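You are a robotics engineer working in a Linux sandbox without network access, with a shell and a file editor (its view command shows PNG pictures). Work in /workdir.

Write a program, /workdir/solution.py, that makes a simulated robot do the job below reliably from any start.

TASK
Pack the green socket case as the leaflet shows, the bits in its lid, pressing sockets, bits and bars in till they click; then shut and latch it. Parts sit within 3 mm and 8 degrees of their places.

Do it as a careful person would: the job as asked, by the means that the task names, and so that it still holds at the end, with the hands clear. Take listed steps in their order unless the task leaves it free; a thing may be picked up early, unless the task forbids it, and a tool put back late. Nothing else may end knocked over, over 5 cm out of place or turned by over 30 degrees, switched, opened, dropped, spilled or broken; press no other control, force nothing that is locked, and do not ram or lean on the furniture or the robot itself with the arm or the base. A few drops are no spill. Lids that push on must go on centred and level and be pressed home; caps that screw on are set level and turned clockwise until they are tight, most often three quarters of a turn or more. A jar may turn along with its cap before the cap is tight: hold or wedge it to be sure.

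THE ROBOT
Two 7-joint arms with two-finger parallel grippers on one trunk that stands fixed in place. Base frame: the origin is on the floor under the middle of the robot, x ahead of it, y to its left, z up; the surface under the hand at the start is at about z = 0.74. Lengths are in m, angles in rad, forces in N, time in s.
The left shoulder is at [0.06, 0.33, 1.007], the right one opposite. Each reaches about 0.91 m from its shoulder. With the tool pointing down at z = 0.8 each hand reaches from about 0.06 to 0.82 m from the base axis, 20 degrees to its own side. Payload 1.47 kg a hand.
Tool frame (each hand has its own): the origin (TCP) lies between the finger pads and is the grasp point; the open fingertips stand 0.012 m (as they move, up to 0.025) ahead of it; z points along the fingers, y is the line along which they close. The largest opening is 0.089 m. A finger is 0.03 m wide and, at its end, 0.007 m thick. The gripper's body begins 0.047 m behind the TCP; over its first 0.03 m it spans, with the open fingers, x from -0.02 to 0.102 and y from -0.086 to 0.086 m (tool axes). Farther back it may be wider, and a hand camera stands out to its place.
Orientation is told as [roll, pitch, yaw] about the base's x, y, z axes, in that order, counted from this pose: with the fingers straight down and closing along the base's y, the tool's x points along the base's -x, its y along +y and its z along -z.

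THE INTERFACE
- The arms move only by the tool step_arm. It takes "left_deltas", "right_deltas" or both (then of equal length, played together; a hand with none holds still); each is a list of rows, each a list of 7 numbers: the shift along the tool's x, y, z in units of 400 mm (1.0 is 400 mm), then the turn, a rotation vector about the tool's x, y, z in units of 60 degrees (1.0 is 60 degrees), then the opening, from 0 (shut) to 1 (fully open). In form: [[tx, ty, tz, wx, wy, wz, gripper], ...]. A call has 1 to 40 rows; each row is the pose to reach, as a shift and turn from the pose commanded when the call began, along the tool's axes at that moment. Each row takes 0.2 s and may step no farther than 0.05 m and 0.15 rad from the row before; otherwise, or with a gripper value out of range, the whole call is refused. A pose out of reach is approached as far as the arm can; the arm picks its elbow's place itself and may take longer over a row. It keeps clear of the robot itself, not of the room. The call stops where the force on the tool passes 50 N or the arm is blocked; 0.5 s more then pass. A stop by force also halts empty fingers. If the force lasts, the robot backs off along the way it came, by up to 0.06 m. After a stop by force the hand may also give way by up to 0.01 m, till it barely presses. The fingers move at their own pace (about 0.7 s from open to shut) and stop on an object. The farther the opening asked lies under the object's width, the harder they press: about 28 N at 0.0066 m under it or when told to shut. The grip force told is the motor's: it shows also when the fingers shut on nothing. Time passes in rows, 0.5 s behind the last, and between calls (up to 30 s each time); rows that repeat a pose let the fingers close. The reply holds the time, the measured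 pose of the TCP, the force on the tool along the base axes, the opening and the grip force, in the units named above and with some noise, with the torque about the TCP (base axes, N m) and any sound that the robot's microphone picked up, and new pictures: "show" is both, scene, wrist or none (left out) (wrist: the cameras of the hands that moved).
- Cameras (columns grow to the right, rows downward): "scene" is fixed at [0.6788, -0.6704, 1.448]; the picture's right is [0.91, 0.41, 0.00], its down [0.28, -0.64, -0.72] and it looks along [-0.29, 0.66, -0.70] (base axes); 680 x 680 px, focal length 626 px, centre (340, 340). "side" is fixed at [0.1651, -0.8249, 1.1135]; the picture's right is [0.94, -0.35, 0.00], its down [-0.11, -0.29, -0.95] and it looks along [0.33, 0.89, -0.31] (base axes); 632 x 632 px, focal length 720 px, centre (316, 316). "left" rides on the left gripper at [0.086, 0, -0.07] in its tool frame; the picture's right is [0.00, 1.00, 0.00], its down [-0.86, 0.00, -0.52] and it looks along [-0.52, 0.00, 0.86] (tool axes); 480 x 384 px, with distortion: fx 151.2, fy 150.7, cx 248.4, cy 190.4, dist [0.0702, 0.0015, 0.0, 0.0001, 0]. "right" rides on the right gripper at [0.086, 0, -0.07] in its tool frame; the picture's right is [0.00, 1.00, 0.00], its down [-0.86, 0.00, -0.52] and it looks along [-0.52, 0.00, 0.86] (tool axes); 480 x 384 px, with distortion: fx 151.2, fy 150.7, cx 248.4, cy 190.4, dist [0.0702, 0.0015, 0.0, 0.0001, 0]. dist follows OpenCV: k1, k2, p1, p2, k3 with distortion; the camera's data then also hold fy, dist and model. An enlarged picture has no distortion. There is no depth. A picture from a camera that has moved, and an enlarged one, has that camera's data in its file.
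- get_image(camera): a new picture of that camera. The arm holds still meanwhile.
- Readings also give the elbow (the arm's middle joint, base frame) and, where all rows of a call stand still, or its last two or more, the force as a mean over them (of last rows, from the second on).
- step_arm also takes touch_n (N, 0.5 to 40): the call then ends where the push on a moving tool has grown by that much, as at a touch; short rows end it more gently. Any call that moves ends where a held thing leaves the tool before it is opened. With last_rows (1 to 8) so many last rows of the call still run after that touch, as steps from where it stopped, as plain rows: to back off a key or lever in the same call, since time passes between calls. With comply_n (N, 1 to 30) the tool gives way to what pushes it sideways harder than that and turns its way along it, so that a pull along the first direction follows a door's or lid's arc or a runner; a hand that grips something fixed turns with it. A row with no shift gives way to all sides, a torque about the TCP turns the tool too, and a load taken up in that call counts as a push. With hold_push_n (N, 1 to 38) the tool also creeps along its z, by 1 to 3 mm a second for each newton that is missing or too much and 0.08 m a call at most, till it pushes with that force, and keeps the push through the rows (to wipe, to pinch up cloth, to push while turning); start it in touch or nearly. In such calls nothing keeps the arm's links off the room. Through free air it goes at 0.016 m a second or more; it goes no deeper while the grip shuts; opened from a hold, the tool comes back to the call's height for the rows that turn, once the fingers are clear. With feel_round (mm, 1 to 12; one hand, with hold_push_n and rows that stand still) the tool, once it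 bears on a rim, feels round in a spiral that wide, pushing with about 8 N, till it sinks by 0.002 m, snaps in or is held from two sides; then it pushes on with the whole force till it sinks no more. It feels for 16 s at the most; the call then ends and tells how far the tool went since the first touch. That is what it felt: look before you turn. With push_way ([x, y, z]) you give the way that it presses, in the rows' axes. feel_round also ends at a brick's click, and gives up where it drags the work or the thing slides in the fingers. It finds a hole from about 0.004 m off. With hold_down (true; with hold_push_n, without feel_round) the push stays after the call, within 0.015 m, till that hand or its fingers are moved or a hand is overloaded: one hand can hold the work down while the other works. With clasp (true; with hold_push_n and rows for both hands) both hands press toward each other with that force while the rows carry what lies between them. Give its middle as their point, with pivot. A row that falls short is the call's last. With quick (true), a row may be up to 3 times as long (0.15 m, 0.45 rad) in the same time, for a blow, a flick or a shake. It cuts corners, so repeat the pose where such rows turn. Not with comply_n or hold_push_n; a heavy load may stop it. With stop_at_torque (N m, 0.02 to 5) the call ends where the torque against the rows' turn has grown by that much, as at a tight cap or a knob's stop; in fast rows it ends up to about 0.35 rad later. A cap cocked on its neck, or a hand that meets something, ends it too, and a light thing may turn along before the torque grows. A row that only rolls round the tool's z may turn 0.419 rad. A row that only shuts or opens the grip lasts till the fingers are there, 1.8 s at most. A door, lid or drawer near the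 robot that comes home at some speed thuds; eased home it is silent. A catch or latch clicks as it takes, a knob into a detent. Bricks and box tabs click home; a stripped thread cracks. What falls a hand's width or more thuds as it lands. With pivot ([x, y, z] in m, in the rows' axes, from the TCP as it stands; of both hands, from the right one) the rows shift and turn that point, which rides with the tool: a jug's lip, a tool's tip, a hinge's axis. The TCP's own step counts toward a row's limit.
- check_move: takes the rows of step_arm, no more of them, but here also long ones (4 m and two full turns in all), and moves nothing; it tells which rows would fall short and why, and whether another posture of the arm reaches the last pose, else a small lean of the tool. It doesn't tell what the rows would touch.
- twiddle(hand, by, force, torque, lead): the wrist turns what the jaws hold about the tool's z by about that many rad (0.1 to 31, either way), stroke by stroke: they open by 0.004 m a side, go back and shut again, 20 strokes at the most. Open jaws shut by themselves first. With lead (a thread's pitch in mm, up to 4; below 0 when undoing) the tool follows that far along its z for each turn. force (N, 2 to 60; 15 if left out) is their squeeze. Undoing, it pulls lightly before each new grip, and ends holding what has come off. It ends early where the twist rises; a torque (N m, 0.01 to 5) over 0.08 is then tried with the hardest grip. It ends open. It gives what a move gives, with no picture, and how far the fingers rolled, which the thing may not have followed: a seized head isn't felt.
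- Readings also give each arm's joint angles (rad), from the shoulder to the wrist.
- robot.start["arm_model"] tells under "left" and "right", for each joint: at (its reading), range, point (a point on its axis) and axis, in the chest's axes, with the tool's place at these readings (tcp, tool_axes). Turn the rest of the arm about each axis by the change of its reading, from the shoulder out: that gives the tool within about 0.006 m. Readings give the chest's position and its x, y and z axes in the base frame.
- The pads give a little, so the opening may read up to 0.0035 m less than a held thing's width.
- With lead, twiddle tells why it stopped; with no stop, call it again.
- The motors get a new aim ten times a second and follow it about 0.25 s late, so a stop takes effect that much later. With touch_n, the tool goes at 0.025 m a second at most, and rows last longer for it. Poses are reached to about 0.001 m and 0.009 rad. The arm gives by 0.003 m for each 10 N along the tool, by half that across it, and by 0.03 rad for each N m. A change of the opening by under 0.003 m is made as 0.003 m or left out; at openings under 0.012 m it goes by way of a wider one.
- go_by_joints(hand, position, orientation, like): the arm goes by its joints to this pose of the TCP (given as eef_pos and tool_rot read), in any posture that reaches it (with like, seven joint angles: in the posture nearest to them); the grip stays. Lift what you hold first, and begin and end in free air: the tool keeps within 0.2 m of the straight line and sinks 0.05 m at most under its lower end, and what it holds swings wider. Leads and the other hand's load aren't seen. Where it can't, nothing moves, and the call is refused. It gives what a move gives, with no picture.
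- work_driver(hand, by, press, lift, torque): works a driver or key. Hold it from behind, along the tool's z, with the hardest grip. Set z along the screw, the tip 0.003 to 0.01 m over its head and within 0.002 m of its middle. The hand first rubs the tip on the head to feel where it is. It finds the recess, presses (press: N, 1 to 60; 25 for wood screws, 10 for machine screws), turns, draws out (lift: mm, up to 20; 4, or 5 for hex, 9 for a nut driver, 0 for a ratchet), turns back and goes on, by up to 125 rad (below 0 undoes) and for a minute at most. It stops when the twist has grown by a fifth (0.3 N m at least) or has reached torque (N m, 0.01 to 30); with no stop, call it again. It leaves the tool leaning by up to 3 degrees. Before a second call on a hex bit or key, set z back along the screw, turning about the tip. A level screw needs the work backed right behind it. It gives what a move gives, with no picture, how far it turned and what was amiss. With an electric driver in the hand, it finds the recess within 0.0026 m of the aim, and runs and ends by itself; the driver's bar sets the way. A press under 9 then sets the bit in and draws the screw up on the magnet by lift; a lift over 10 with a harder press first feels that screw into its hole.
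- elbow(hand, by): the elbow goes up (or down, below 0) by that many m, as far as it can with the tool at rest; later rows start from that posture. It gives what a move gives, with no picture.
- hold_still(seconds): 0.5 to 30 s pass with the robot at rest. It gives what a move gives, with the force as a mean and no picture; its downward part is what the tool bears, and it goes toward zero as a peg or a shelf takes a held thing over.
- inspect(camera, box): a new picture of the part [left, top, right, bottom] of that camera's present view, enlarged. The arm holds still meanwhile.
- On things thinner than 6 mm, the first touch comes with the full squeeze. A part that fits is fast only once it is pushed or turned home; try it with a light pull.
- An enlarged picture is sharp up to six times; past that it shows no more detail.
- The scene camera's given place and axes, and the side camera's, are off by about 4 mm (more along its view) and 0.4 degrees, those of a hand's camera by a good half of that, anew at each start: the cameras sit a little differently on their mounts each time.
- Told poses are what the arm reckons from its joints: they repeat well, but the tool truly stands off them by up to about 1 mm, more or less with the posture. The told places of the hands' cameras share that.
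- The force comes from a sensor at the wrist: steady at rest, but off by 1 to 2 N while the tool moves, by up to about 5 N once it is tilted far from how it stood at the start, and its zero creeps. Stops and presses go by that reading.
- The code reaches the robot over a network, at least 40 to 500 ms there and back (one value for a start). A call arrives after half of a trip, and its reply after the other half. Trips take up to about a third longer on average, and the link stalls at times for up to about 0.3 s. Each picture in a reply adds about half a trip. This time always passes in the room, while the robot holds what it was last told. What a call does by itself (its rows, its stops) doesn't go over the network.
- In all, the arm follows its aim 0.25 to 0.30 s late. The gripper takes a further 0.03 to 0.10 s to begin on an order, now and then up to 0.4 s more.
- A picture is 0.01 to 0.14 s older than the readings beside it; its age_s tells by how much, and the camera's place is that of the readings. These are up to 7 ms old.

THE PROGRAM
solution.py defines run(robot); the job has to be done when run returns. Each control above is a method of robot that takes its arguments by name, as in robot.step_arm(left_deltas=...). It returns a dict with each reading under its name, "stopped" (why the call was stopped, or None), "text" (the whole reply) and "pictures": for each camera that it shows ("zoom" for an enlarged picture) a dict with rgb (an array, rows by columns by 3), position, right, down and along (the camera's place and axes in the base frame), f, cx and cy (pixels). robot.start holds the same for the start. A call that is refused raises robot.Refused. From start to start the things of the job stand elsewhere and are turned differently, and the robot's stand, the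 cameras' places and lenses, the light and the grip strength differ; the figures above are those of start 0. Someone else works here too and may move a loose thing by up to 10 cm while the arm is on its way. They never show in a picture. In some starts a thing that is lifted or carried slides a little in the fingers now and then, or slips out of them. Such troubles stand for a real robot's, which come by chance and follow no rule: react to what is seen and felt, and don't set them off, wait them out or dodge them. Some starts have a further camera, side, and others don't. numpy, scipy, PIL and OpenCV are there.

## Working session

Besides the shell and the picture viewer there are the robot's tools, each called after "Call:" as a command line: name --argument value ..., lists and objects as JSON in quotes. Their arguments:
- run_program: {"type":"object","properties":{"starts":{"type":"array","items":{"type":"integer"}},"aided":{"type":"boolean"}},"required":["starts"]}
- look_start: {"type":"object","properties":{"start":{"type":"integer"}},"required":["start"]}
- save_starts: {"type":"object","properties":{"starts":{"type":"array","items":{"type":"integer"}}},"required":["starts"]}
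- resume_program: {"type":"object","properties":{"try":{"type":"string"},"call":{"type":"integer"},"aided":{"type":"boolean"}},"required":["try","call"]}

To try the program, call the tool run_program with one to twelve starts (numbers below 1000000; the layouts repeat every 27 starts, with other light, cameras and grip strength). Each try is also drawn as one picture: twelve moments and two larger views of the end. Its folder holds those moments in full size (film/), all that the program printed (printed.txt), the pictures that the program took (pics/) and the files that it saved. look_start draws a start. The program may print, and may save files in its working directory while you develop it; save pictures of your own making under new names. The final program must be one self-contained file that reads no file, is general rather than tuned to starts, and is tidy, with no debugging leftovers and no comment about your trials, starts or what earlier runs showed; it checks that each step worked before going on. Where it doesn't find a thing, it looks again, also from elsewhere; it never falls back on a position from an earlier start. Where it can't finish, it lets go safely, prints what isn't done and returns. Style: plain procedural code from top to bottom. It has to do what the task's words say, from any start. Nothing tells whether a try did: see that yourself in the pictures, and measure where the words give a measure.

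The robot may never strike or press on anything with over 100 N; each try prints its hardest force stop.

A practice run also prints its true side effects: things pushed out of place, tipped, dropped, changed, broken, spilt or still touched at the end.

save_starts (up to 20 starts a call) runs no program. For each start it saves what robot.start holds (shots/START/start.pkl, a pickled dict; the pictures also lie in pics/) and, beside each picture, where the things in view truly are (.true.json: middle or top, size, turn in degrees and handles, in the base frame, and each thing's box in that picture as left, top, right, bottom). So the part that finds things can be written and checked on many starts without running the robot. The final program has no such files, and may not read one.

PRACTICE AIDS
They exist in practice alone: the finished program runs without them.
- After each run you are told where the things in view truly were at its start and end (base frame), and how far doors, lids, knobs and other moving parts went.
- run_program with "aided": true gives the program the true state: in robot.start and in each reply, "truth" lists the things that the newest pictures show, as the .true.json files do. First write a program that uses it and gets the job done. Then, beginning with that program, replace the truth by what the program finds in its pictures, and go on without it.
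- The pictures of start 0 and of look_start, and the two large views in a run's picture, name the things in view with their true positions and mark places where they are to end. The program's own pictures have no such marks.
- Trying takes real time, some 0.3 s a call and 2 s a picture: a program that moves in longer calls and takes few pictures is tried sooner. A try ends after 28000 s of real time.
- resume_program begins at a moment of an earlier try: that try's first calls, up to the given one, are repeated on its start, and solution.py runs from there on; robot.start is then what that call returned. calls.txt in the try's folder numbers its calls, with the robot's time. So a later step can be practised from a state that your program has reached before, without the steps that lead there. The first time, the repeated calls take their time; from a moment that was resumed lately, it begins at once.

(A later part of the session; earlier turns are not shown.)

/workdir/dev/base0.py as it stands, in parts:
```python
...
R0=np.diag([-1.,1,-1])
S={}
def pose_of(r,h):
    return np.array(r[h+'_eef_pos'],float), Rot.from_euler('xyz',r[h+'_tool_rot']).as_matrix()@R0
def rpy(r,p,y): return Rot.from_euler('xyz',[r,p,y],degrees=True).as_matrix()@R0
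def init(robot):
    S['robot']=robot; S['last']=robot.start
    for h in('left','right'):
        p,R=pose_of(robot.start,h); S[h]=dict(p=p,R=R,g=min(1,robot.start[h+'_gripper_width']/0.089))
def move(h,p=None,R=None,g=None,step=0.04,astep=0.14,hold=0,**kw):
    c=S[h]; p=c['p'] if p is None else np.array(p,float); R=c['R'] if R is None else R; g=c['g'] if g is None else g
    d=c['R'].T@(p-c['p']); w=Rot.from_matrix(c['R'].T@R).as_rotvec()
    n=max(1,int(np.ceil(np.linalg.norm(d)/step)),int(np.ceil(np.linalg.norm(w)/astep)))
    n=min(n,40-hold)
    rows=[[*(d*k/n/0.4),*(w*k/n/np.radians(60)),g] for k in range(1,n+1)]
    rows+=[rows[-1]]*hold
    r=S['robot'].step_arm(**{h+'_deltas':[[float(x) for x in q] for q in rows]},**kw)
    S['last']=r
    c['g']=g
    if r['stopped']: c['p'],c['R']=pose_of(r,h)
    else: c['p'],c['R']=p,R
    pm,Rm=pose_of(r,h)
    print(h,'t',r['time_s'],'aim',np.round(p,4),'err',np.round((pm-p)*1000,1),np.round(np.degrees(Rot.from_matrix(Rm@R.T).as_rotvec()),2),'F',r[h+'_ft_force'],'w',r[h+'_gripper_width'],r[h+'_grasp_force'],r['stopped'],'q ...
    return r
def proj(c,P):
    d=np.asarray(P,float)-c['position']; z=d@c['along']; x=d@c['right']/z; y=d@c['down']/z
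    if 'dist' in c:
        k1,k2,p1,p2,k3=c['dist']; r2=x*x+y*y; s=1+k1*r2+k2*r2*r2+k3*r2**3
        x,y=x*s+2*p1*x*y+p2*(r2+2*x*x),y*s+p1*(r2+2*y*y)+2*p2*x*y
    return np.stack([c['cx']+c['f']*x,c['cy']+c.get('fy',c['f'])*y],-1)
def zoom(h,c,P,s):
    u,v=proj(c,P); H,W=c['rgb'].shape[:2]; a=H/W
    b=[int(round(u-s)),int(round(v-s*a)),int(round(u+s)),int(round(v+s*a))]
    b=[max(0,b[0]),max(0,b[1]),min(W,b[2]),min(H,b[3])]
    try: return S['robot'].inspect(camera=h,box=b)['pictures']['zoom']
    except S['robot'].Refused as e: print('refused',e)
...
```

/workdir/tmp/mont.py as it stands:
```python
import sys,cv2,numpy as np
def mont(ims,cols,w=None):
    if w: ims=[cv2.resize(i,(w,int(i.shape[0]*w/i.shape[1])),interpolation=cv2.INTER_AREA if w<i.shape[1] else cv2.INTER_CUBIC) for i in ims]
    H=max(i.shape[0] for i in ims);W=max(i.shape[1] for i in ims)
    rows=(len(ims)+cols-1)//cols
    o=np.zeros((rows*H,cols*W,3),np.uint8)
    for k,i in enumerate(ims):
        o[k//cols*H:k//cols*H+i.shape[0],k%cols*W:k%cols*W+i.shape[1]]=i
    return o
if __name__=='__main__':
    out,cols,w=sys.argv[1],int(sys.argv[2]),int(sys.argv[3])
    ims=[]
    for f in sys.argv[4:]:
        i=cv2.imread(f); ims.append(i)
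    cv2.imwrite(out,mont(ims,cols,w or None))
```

View /workdir/tmp/a.jpg

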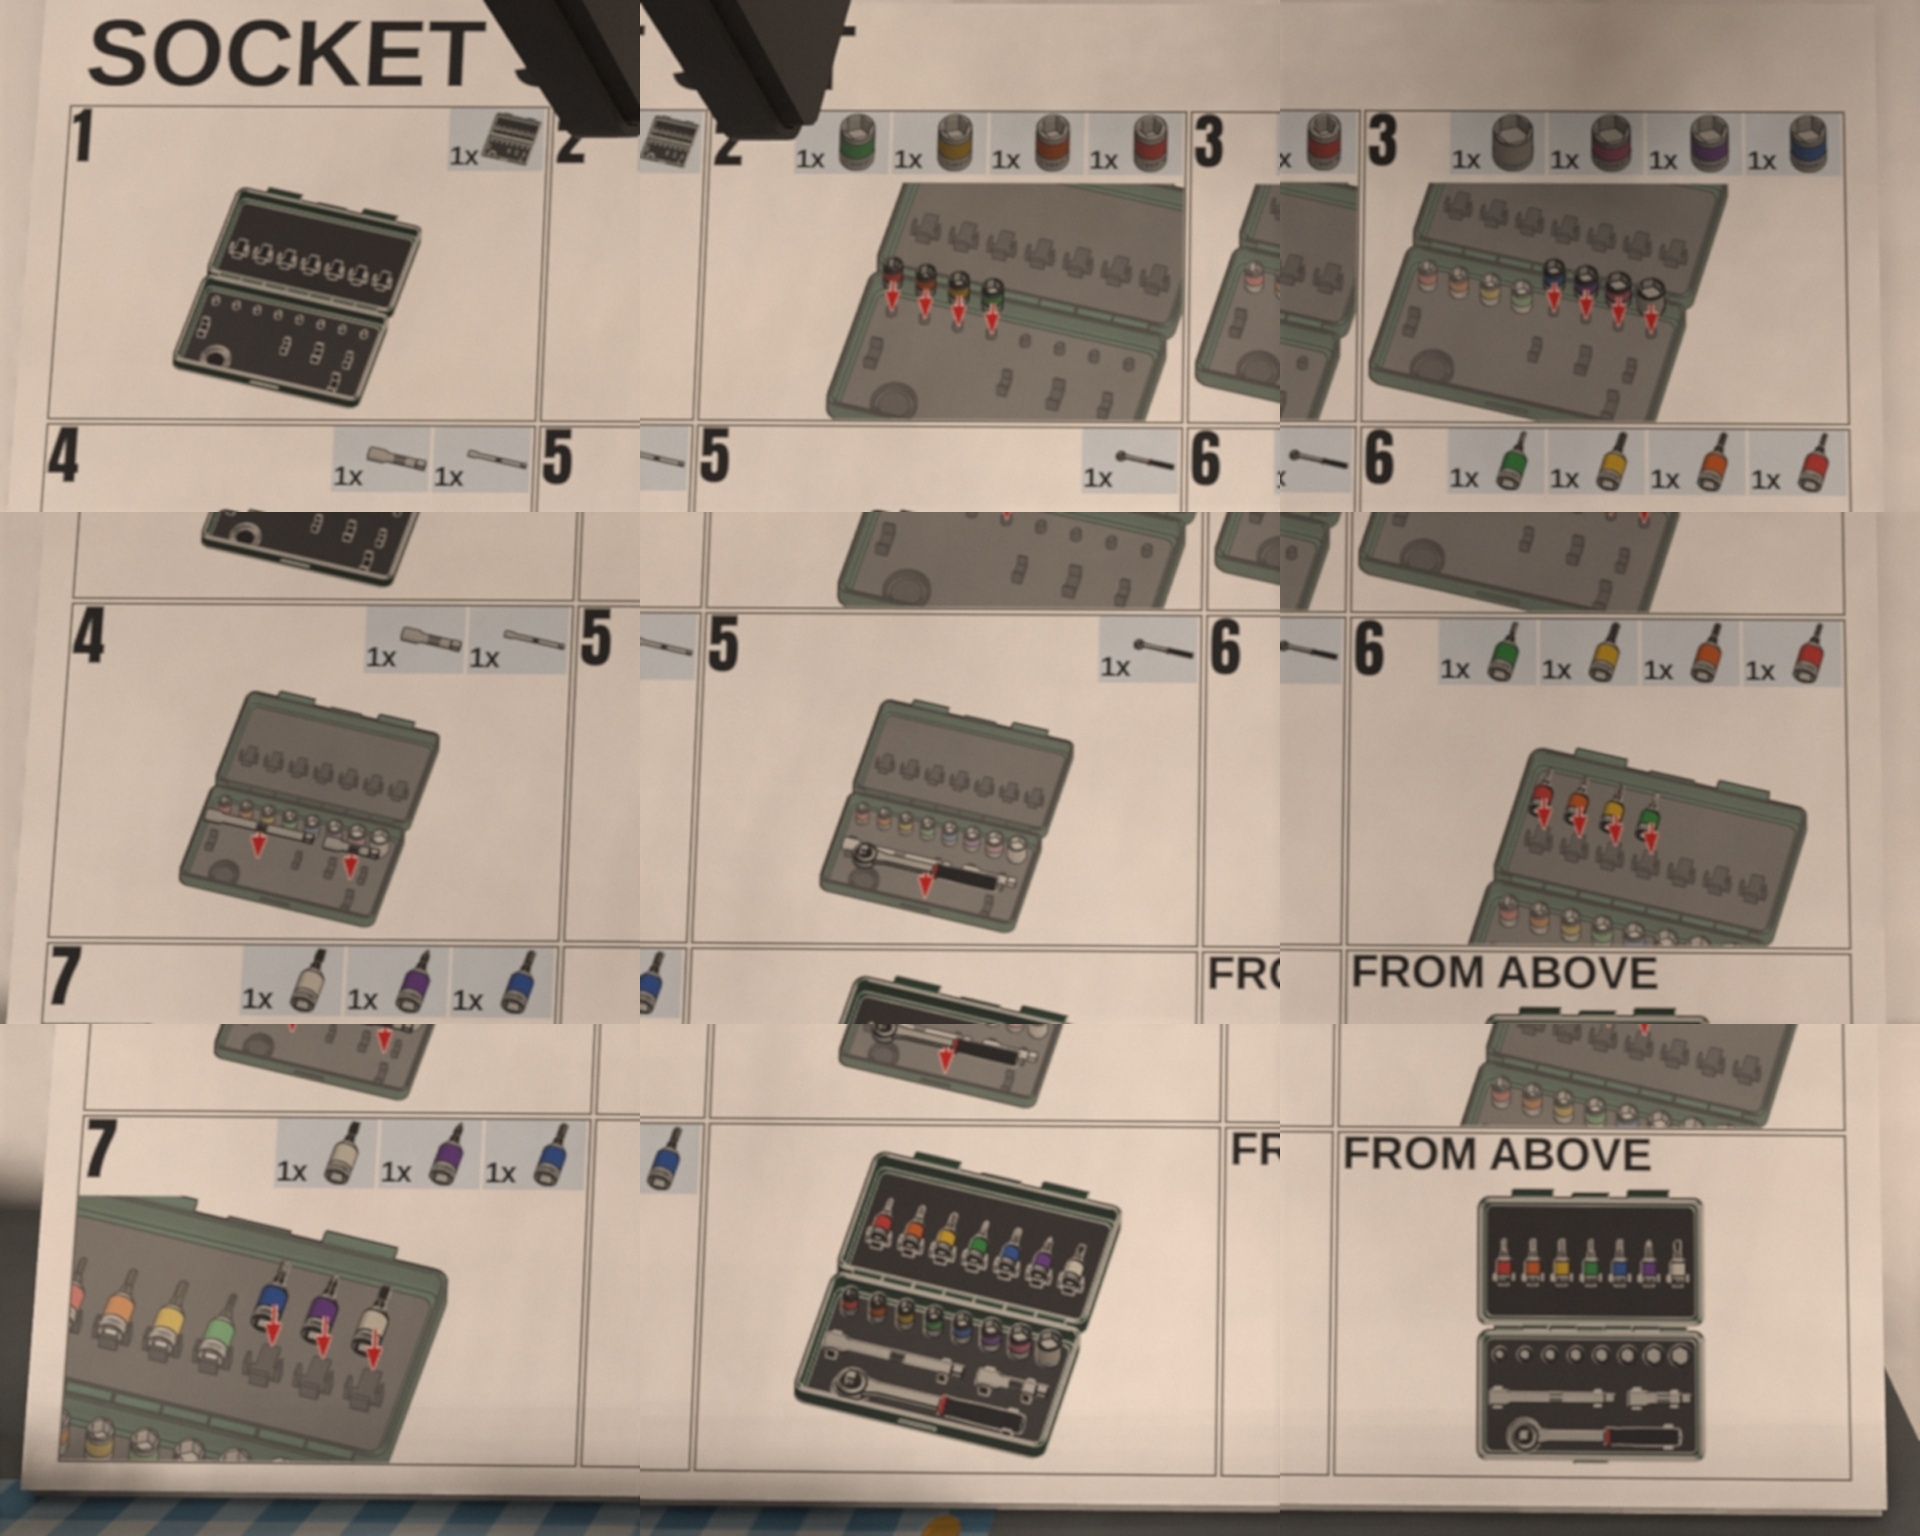

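View /workdir/tmp/b.jpg

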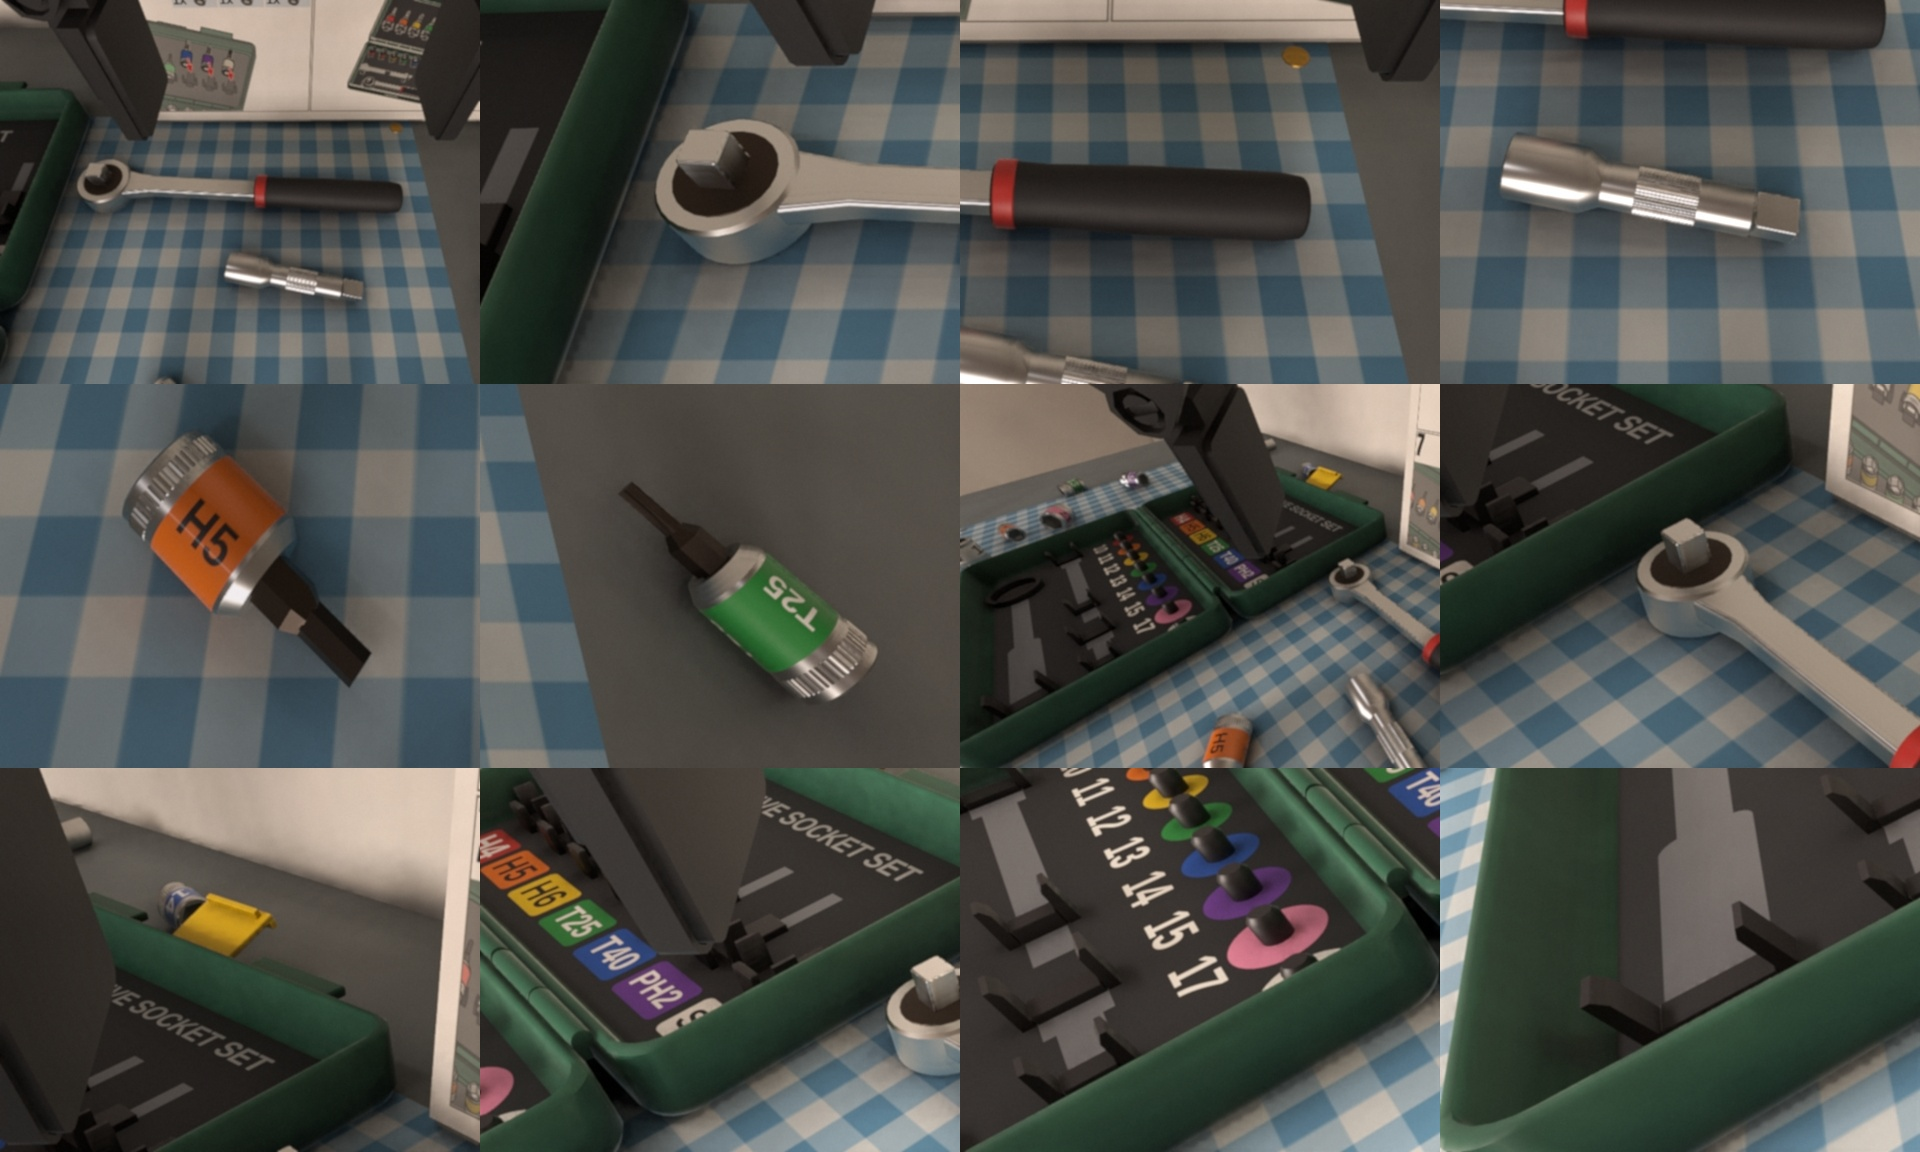

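View /workdir/tmp/c.jpg

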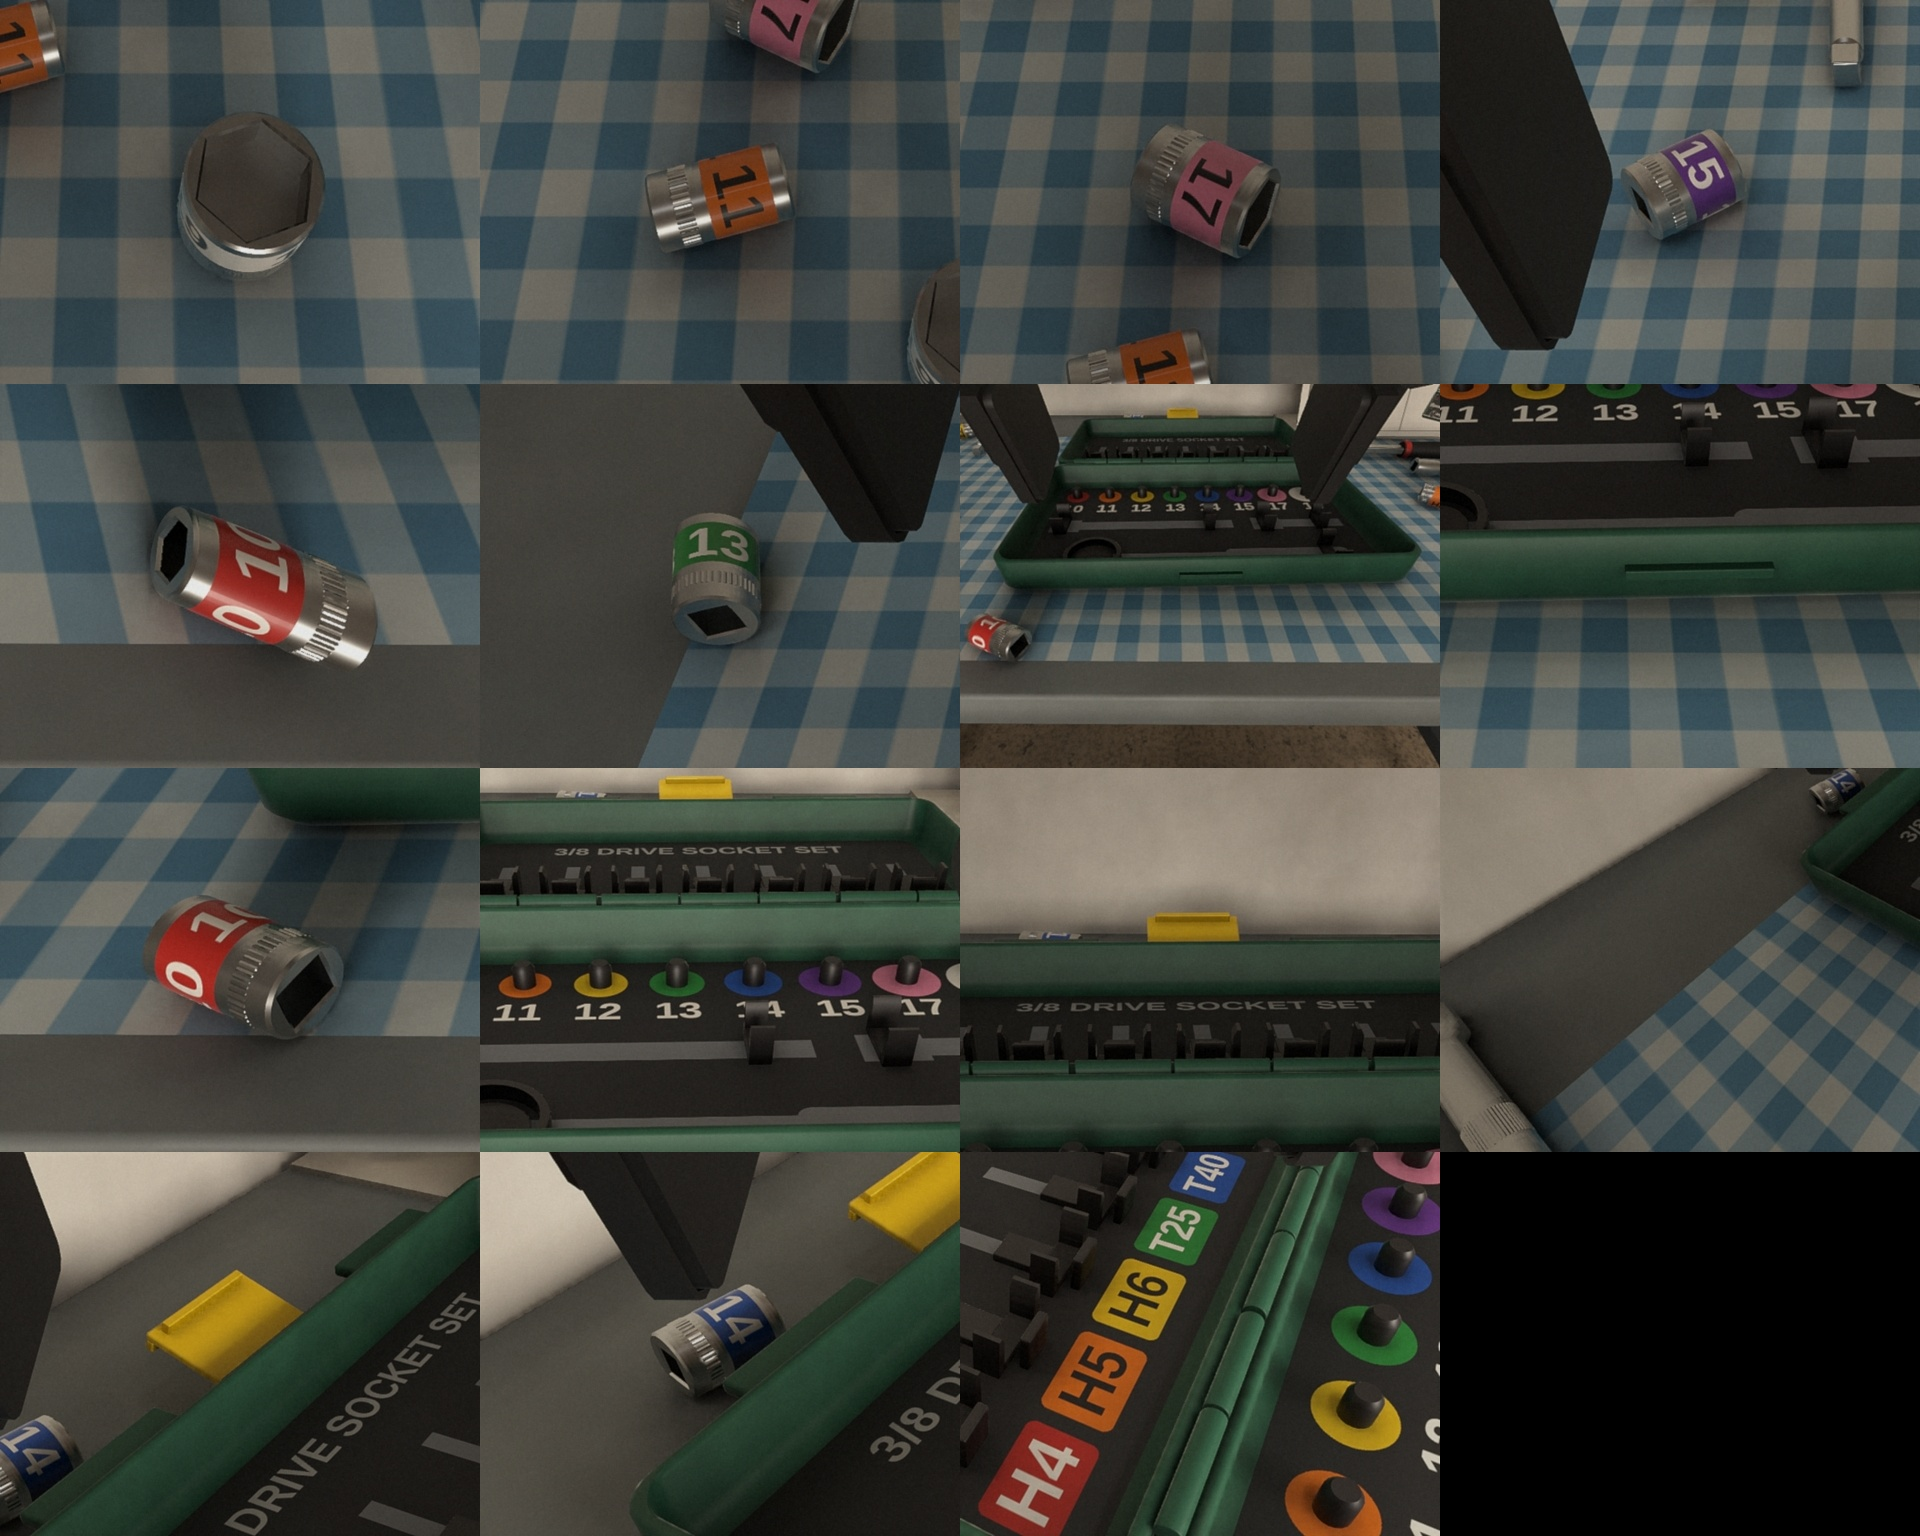

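```bash
cd /workdir; ls . dev runs; cat > dev/util.py <<'E'
import json,glob,pickle,numpy as np,cv2,sys
sys.path.insert(0,'/workdir/tmp')
from mont import mont
def truth(s):
    T={}
    for f in glob.glob(f'/workdir/shots/{s}/pics/*.true.json'):
        for t in json.load(open(f))['things']: T[t['name']]=t
    return T
def start(s): return pickle.load(open(f'/workdir/shots/{s}/start.pkl','rb'))
def loadpic(f):
    c=json.load(open(f.replace('.png','.json')))
    c={k:(np.array(v,float) if isinstance(v,list) else v) for k,v in c.items()}
    c['rgb']=cv2.imread(f)[:,:,::-1].copy(); c['file']=f; return c
def proj(c,P):
    d=np.asarray(P,float)-c['position']; z=d@c['along']; x=d@c['right']/z; y=d@c['down']/z
    if 'dist' in c:
        k1,k2,p1,p2,k3=c['dist']; r2=x*x+y*y; s=1+k1*r2+k2*r2*r2+k3*r2**3
        x,y=x*s+2*p1*x*y+p2*(r2+2*x*x),y*s+p1*(r2+2*y*y)+2*p2*x*y
    return np.stack([c['cx']+c['f']*x,c['cy']+c.get('fy',c['f'])*y],-1)
def ortho(c,x0,x1,y0,y1,res,z):
    xs=np.arange(x1,x0,-res); ys=np.arange(y1,y0,-res)
    X,Y=np.meshgrid(xs,ys,indexing='ij'); uv=proj(c,np.stack([X,Y,0*X+z],-1)).astype(np.float32)-.5
    return cv2.remap(c['rgb'],uv[...,0],uv[...,1],cv2.INTER_LINEAR)
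def save(f,rgb): cv2.imwrite(f,np.ascontiguousarray(rgb[:,:,::-1]))
E
python3 - <<'E'
import sys; sys.path.insert(0,'dev')
from util import *
ims=[]
for s in range(27):
    d=start(s); c=d['pictures']['scene']; l=d['pictures']['left']; r=d['pictures']['right']
    print(s,list(d['pictures']),c['position'],c['rgb'].shape[:2],c['f'],l['rgb'].shape[:2],l['f'],r['f'],l['dist'][:2],l['cx'],l['cy'],d['left_eef_pos'],d['chest position'])
    o=ortho(c,0.2,0.95,-0.75,0.7,0.003,0.745).copy(); cv2.putText(o,str(s),(5,20),0,0.7,(255,255,0),2); ims.append(o)
save('tmp/a.jpg',mont(ims,4))
E
```

```text
.:
dev
pics
runs
shots
solution.py
start0
tmp

dev:
base0.py

runs:
003_start0
004_start0
0 ['scene', 'right', 'left', 'side'] [ 0.6788 -0.6704  1.448 ] (680, 680) 626.3 (384, 480) 151.2 151.2 [0.0702 0.0015] 248.4 190.4 [0.4245, 0.1849, 1.0038] [-0.0001, -0.0, 1.0069]
1 ['scene', 'right', 'left', 'side'] [ 0.6285 -0.7152  1.4799] (680, 680) 650.0 (384, 480) 151.2 151.2 [0.0702 0.0015] 248.4 190.4 [0.4454, 0.2443, 0.9825] [0.0001, 0.0, 1.0071]
2 ['scene', 'right', 'left', 'side'] [ 0.6776 -0.6866  1.391 ] (680, 680) 637.3 (384, 480) 151.2 151.2 [0.0702 0.0015] 248.4 190.4 [0.4341, 0.5027, 1.0868] [0.0, 0.0001, 1.007]
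3 ['scene', 'right', 'left', 'side'] [ 0.6043 -0.9987  2.1699] (680, 680) 934.1 (384, 480) 151.2 151.2 [0.0702 0.0015] 248.4 190.4 [0.4922, 0.207, 0.9861] [-0.0001, -0.0, 1.007]
4 ['scene', 'right', 'left', 'side'] [0.5767 0.6584 1.5003] (680, 680) 712.5 (384, 480) 151.2 151.2 [0.0702 0.0015] 248.4 190.4 [0.4348, 0.1583, 1.066] [-0.0001, 0.0001, 1.007]
5 ['scene', 'right', 'left', 'side'] [ 0.1678 -0.8307  1.3768] (680, 680) 763.7 (384, 480) 151.2 151.2 [0.0702 0.0015] 248.4 190.4 [0.3999, 0.2329, 1.0374] [-0.0001, 0.0001, 1.0071]
6 ['scene', 'right', 'left', 'side'] [0.5575 0.5384 1.5748] (680, 680) 702.4 (384, 480) 151.2 151.2 [0.0702 0.0015] 248.4 190.4 [0.3748, 0.1165, 1.0681] [-0.0001, -0.0001, 1.007]
7 ['scene', 'right', 'left', 'side'] [ 0.151  -0.7767  1.5225] (680, 680) 733.4 (384, 480) 151.2 151.2 [0.0702 0.0015] 248.4 190.4 [0.4628, 0.0143, 1.0657] [-0.0002, 0.0002, 1.0072]
8 ['scene', 'right', 'left', 'side'] [ 0.5999 -0.601   1.6125] (680, 680) 700.8 (384, 480) 151.2 151.2 [0.0702 0.0015] 248.4 190.4 [0.4894, 0.0865, 1.0199] [-0.0001, -0.0001, 1.007]
9 ['scene', 'right', 'left', 'side'] [ 0.4317 -0.7923  1.4173] (680, 680) 740.5 (384, 480) 151.2 151.2 [0.0702 0.0015] 248.4 190.4 [0.5652, 0.3495, 1.0117] [0.0001, -0.0, 1.0069]
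10 ['scene', 'right', 'left', 'side'] [0.705  0.8342 1.8931] (680, 680) 934.1 (384, 480) 151.2 151.2 [0.0702 0.0015] 248.4 190.4 [0.4919, 0.2078, 0.9763] [-0.0001, -0.0001, 1.0069]
11 ['scene', 'right', 'left', 'side'] [0.6582 0.7437 1.4556] (680, 680) 544.1 (384, 480) 151.2 151.2 [0.0702 0.0015] 248.4 190.4 [0.4897, 0.0922, 1.0774] [0.0001, 0.0, 1.007]
12 ['scene', 'right', 'left', 'side'] [0.6155 0.5285 1.6254] (680, 680) 779.7 (384, 480) 151.2 151.2 [0.0702 0.0015] 248.4 190.4 [0.4219, 0.1894, 1.0803] [0.0001, -0.0001, 1.0069]
13 ['scene', 'right', 'left', 'side'] [ 0.6556 -0.702   1.5185] (680, 680) 697.3 (384, 480) 151.2 151.2 [0.0702 0.0015] 248.4 190.4 [0.4468, 0.1205, 1.0008] [0.0002, 0.0001, 1.0071]
14 ['scene', 'right', 'left', 'side'] [ 0.5053 -0.9641  1.751 ] (680, 680) 934.1 (384, 480) 151.2 151.2 [0.0702 0.0015] 248.4 190.4 [0.4289, 0.1738, 1.0745] [-0.0002, 0.0001, 1.0069]
15 ['scene', 'right', 'left', 'side'] [0.0482 0.7607 1.4576] (680, 680) 786.8 (384, 480) 151.2 151.2 [0.0702 0.0015] 248.4 190.4 [0.4595, 0.4465, 0.9897] [-0.0, 0.0001, 1.007]
16 ['scene', 'right', 'left', 'side'] [ 0.6546 -0.7506  1.4868] (680, 680) 696.9 (384, 480) 151.2 151.2 [0.0702 0.0015] 248.4 190.4 [0.3769, 0.1093, 1.0668] [-0.0002, -0.0, 1.007]
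17 ['scene', 'right', 'left', 'side'] [0.5066 1.0562 1.6142] (680, 680) 934.1 (384, 480) 151.2 151.2 [0.0702 0.0015] 248.4 190.4 [0.3839, 0.076, 1.0611] [-0.0002, 0.0, 1.007]
18 ['scene', 'right', 'left', 'side'] [ 0.0994 -1.1307  1.5281] (680, 680) 934.1 (384, 480) 151.2 151.2 [0.0702 0.0015] 248.4 190.4 [0.4232, 0.1875, 1.0848] [0.0, 0.0, 1.007]
19 ['scene', 'right', 'left', 'side'] [0.6605 0.4402 1.6761] (680, 680) 676.0 (384, 480) 151.2 151.2 [0.0702 0.0015] 248.4 190.4 [0.4238, 0.186, 1.0179] [0.0, 0.0, 1.007]
20 ['scene', 'right', 'left', 'side'] [ 0.6938 -0.8105  1.9759] (680, 680) 858.5 (384, 480) 151.2 151.2 [0.0702 0.0015] 248.4 190.4 [0.4474, 0.1183, 1.0219] [-0.0001, 0.0, 1.007]
21 ['scene', 'right', 'left', 'side'] [ 0.284  -0.7423  1.3986] (680, 680) 703.4 (384, 480) 151.2 151.2 [0.0702 0.0015] 248.4 190.4 [0.4026, 0.2281, 1.0687] [0.0, 0.0002, 1.007]
22 ['scene', 'right', 'left', 'side'] [ 0.5602 -0.7304  1.6162] (680, 680) 639.4 (384, 480) 151.2 151.2 [0.0702 0.0015] 248.4 190.4 [0.3849, 0.0728, 1.0564] [-0.0001, -0.0001, 1.0071]
23 ['scene', 'right', 'left', 'side'] [0.4388 0.5912 1.5339] (680, 680) 675.2 (384, 480) 151.2 151.2 [0.0702 0.0015] 248.4 190.4 [0.3763, 0.111, 1.0702] [-0.0001, -0.0001, 1.007]
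24 ['scene', 'right', 'left', 'side'] [ 0.103  -0.9042  1.392 ] (680, 680) 769.7 (384, 480) 151.2 151.2 [0.0702 0.0015] 248.4 190.4 [0.4509, 0.1032, 1.0302] [0.0002, 0.0001, 1.0071]
25 ['scene', 'right', 'left', 'side'] [ 0.4141 -1.3792  1.7474] (680, 680) 934.1 (384, 480) 151.2 151.2 [0.0702 0.0015] 248.4 190.4 [0.389, 0.3147, 1.0559] [0.0001, 0.0002, 1.0071]
26 ['scene', 'right', 'left', 'side'] [0.498  0.8187 1.414 ] (680, 680) 638.3 (384, 480) 151.2 151.2 [0.0702 0.0015] 248.4 190.4 [0.4329, 0.163, 1.0502] [0.0, 0.0001, 1.0069]
```

View /workdir/tmp/a.jpg

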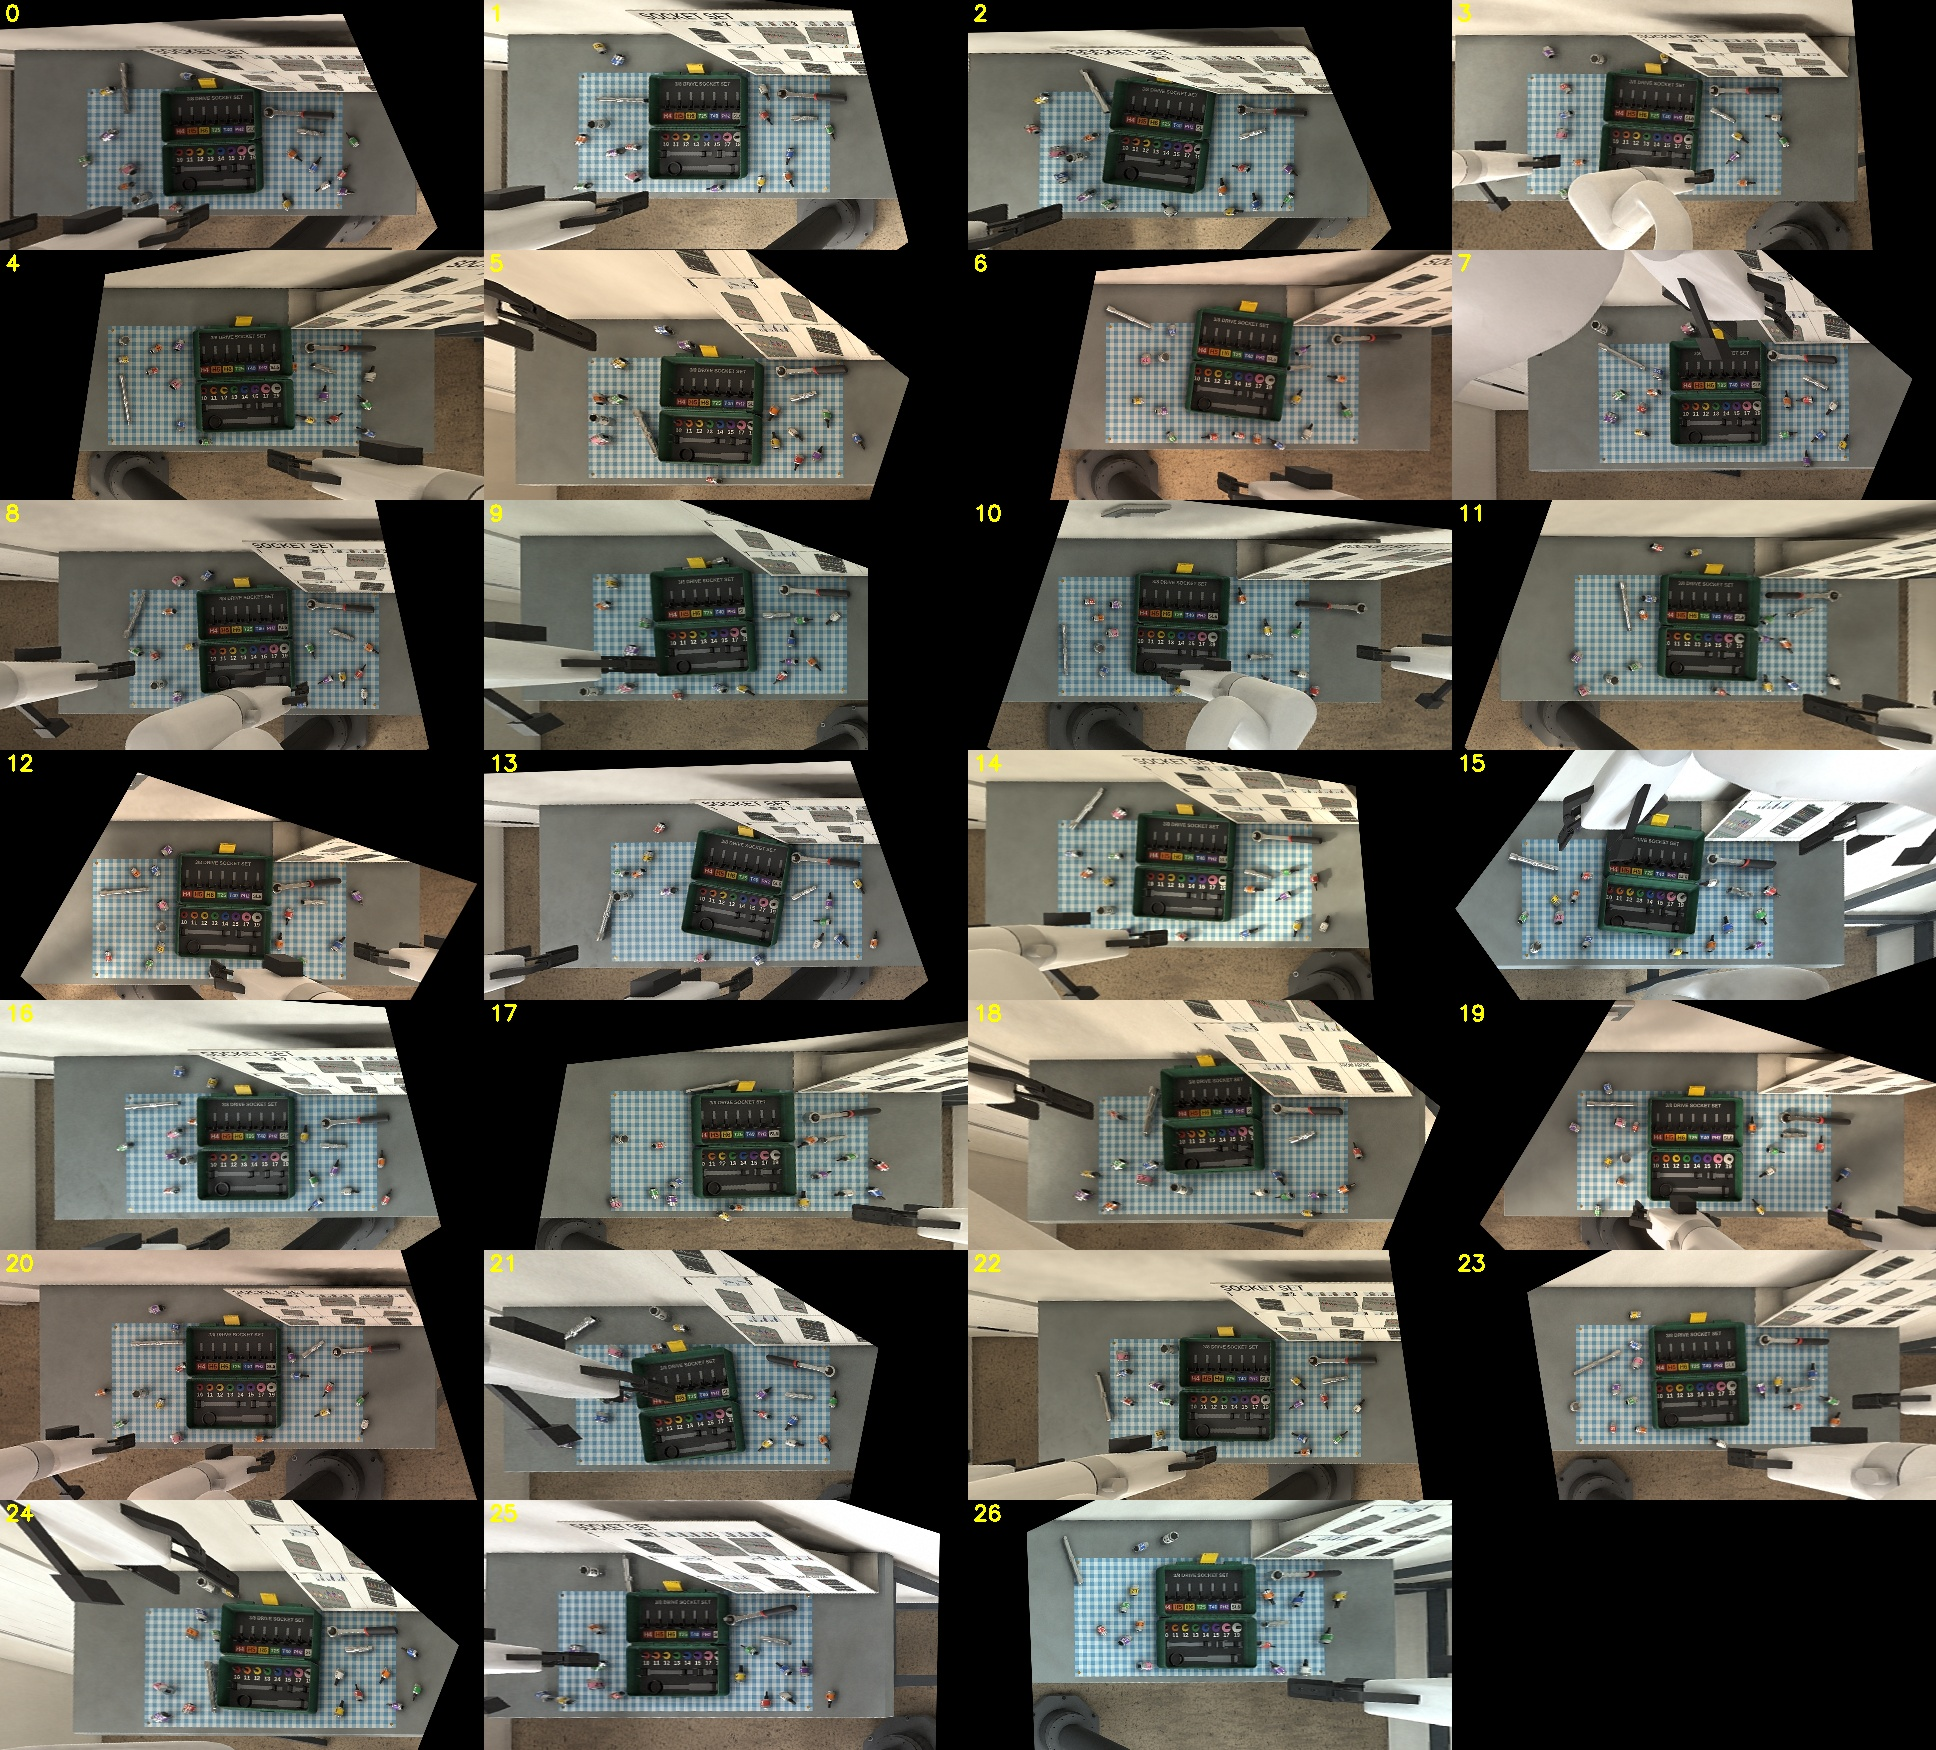

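```bash
cd /workdir
python3 - <<'E'
import re
s=open('dev/base0.py').read()
s=s.replace("    if r['stopped']: c['p'],c['R']=pose_of(r,h)\n","    pm,Rm=pose_of(r,h)\n    if r['stopped'] or np.linalg.norm(pm-p)>0.012 or Rot.from_matrix(Rm@R.T).magnitude()>0.05: c['p'],c['R']=pm,Rm\n")
s=s.replace("print(h,'t',r['time_s'],","print(h,'real %.1f'%(time.time()-S['t0']),'t',r['time_s'],").replace("S['robot']=robot;","S['robot']=robot; S['t0']=time.time();")
s+='''
def goj(h,p,R,like=None):
    kw={} if like is None else dict(like=[float(x) for x in like])
    try: r=S['robot'].go_by_joints(hand=h,position=[float(x) for x in p],orientation=[float(x) for x in Rot.from_matrix(R@R0).as_euler('xyz')],**kw)
    except S['robot'].Refused as e: print('refused',e); return
    S[h]['p'],S[h]['R']=np.array(p,float),R; pm,Rm=pose_of(r,h)
    print(h,'GOJ real %.1f'%(time.time()-S['t0']),'t',r['time_s'],'aim',np.round(p,4),'err',np.round((pm-p)*1000,1),np.round(np.degrees(Rot.from_matrix(Rm@R.T).as_rotvec()),2),r['stopped'],'q',r[h+'_joint angles'],like)
    return r
'''
open('dev/base0.py','w').write(s)
E
cat dev/base0.py > solution.py; cat >> solution.py <<'E'
def run(robot):
    init(robot)
    sc=robot.start['pictures']['side']
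    move('left',[0.30,0.45,1.0])
    P=sc['position']+np.array([0.33,0.89,0])*0.62; P[2]=sc['position'][2]-0.06
    az=np.degrees(np.arctan2(0.89,0.33))
    for yaw in (az-90,az-180):
        for g in (1,0.5,0.22,0):
            r=move('right',P,rpy(0,0,yaw),g,hold=4,show='wrist')
            c=r['pictures']['right']; print('POSE',r['right_eef_pos'],r['right_tool_rot'],r['right_gripper_width'],c['position'])
            zoom('side',sc,P+[0,0,0.0],66)
            if g in(1,0.22): robot.inspect(camera='side',box=[170,0,470,300])
            robot.inspect(camera='right',box=[165,170,335,306])
    P[2]-=0.2
    for yaw in (az-180,az-90):
        r=move('right',P,rpy(0,0,yaw),0.3,show='scene');print('POSE',r['right_eef_pos'],r['right_tool_rot'],r['right_gripper_width'])
        robot.get_image(camera='side')
        zoom('side',sc,P+[0,0,0.08],150)
    print('--- posture drift')
    for p,R in (([0.45,-0.33,0.9],rpy(0,0,-90)),([0.45,-0.33,0.9],rpy(0,0,-180)),([0.45,-0.33,0.9],rpy(0,0,-180)),([0.3,-0.33,0.85],rpy(0,0,-180)),([0.55,0.0,0.85],rpy(0,0,-180)),([0.55,0.1,0.85],rpy(0,0,-90)),([0.35,-0.1,0.85],rpy(0,0,-90)),([0.45,-0.33,0.9],rpy(0,0,-90)),([0.45,-0.33,0.9],rpy(0,55,-90)),([0.45,-0.33,0.9],rpy(0,-30,-90)),([0.45,-0.33,0.9],rpy(0,0,-90))):
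        move('right',p,R,hold=3)
    for k in range(3):
        r=robot.hold_still(seconds=0.5); print(r['time_s'],r['right_eef_pos'],r['right_tool_rot'],r['right_ft_force'],robot.get_image(camera='right')['pictures']['right']['position'])
    for k in range(8):
        move('right',[0.45+0.0005*k,-0.33,0.9])
    goj('right',[0.45,-0.33,0.9],rpy(0,0,-90),[0,-0.3,0,2.5,0,0.9,-1.57])
    goj('right',[0.45,-0.33,0.9],rpy(0,0,90),[0,-0.3,0,2.5,0,0.9,1.57])
    goj('right',[0.5,0.0,0.9],rpy(0,0,180),[0.6,0,0,2.2,0,0.9,0.6])
    r=robot.check_move(right_deltas=[[0,0,0,0,0,2.,0.3],[0,0,0,0,0,4.,0.3],[2,0,0,0,0,4.,0.3]]); print(r)
    t=time.time(); robot.hold_still(seconds=30); print('30 s took',time.time()-t)
E
```

```text
(no output)
```

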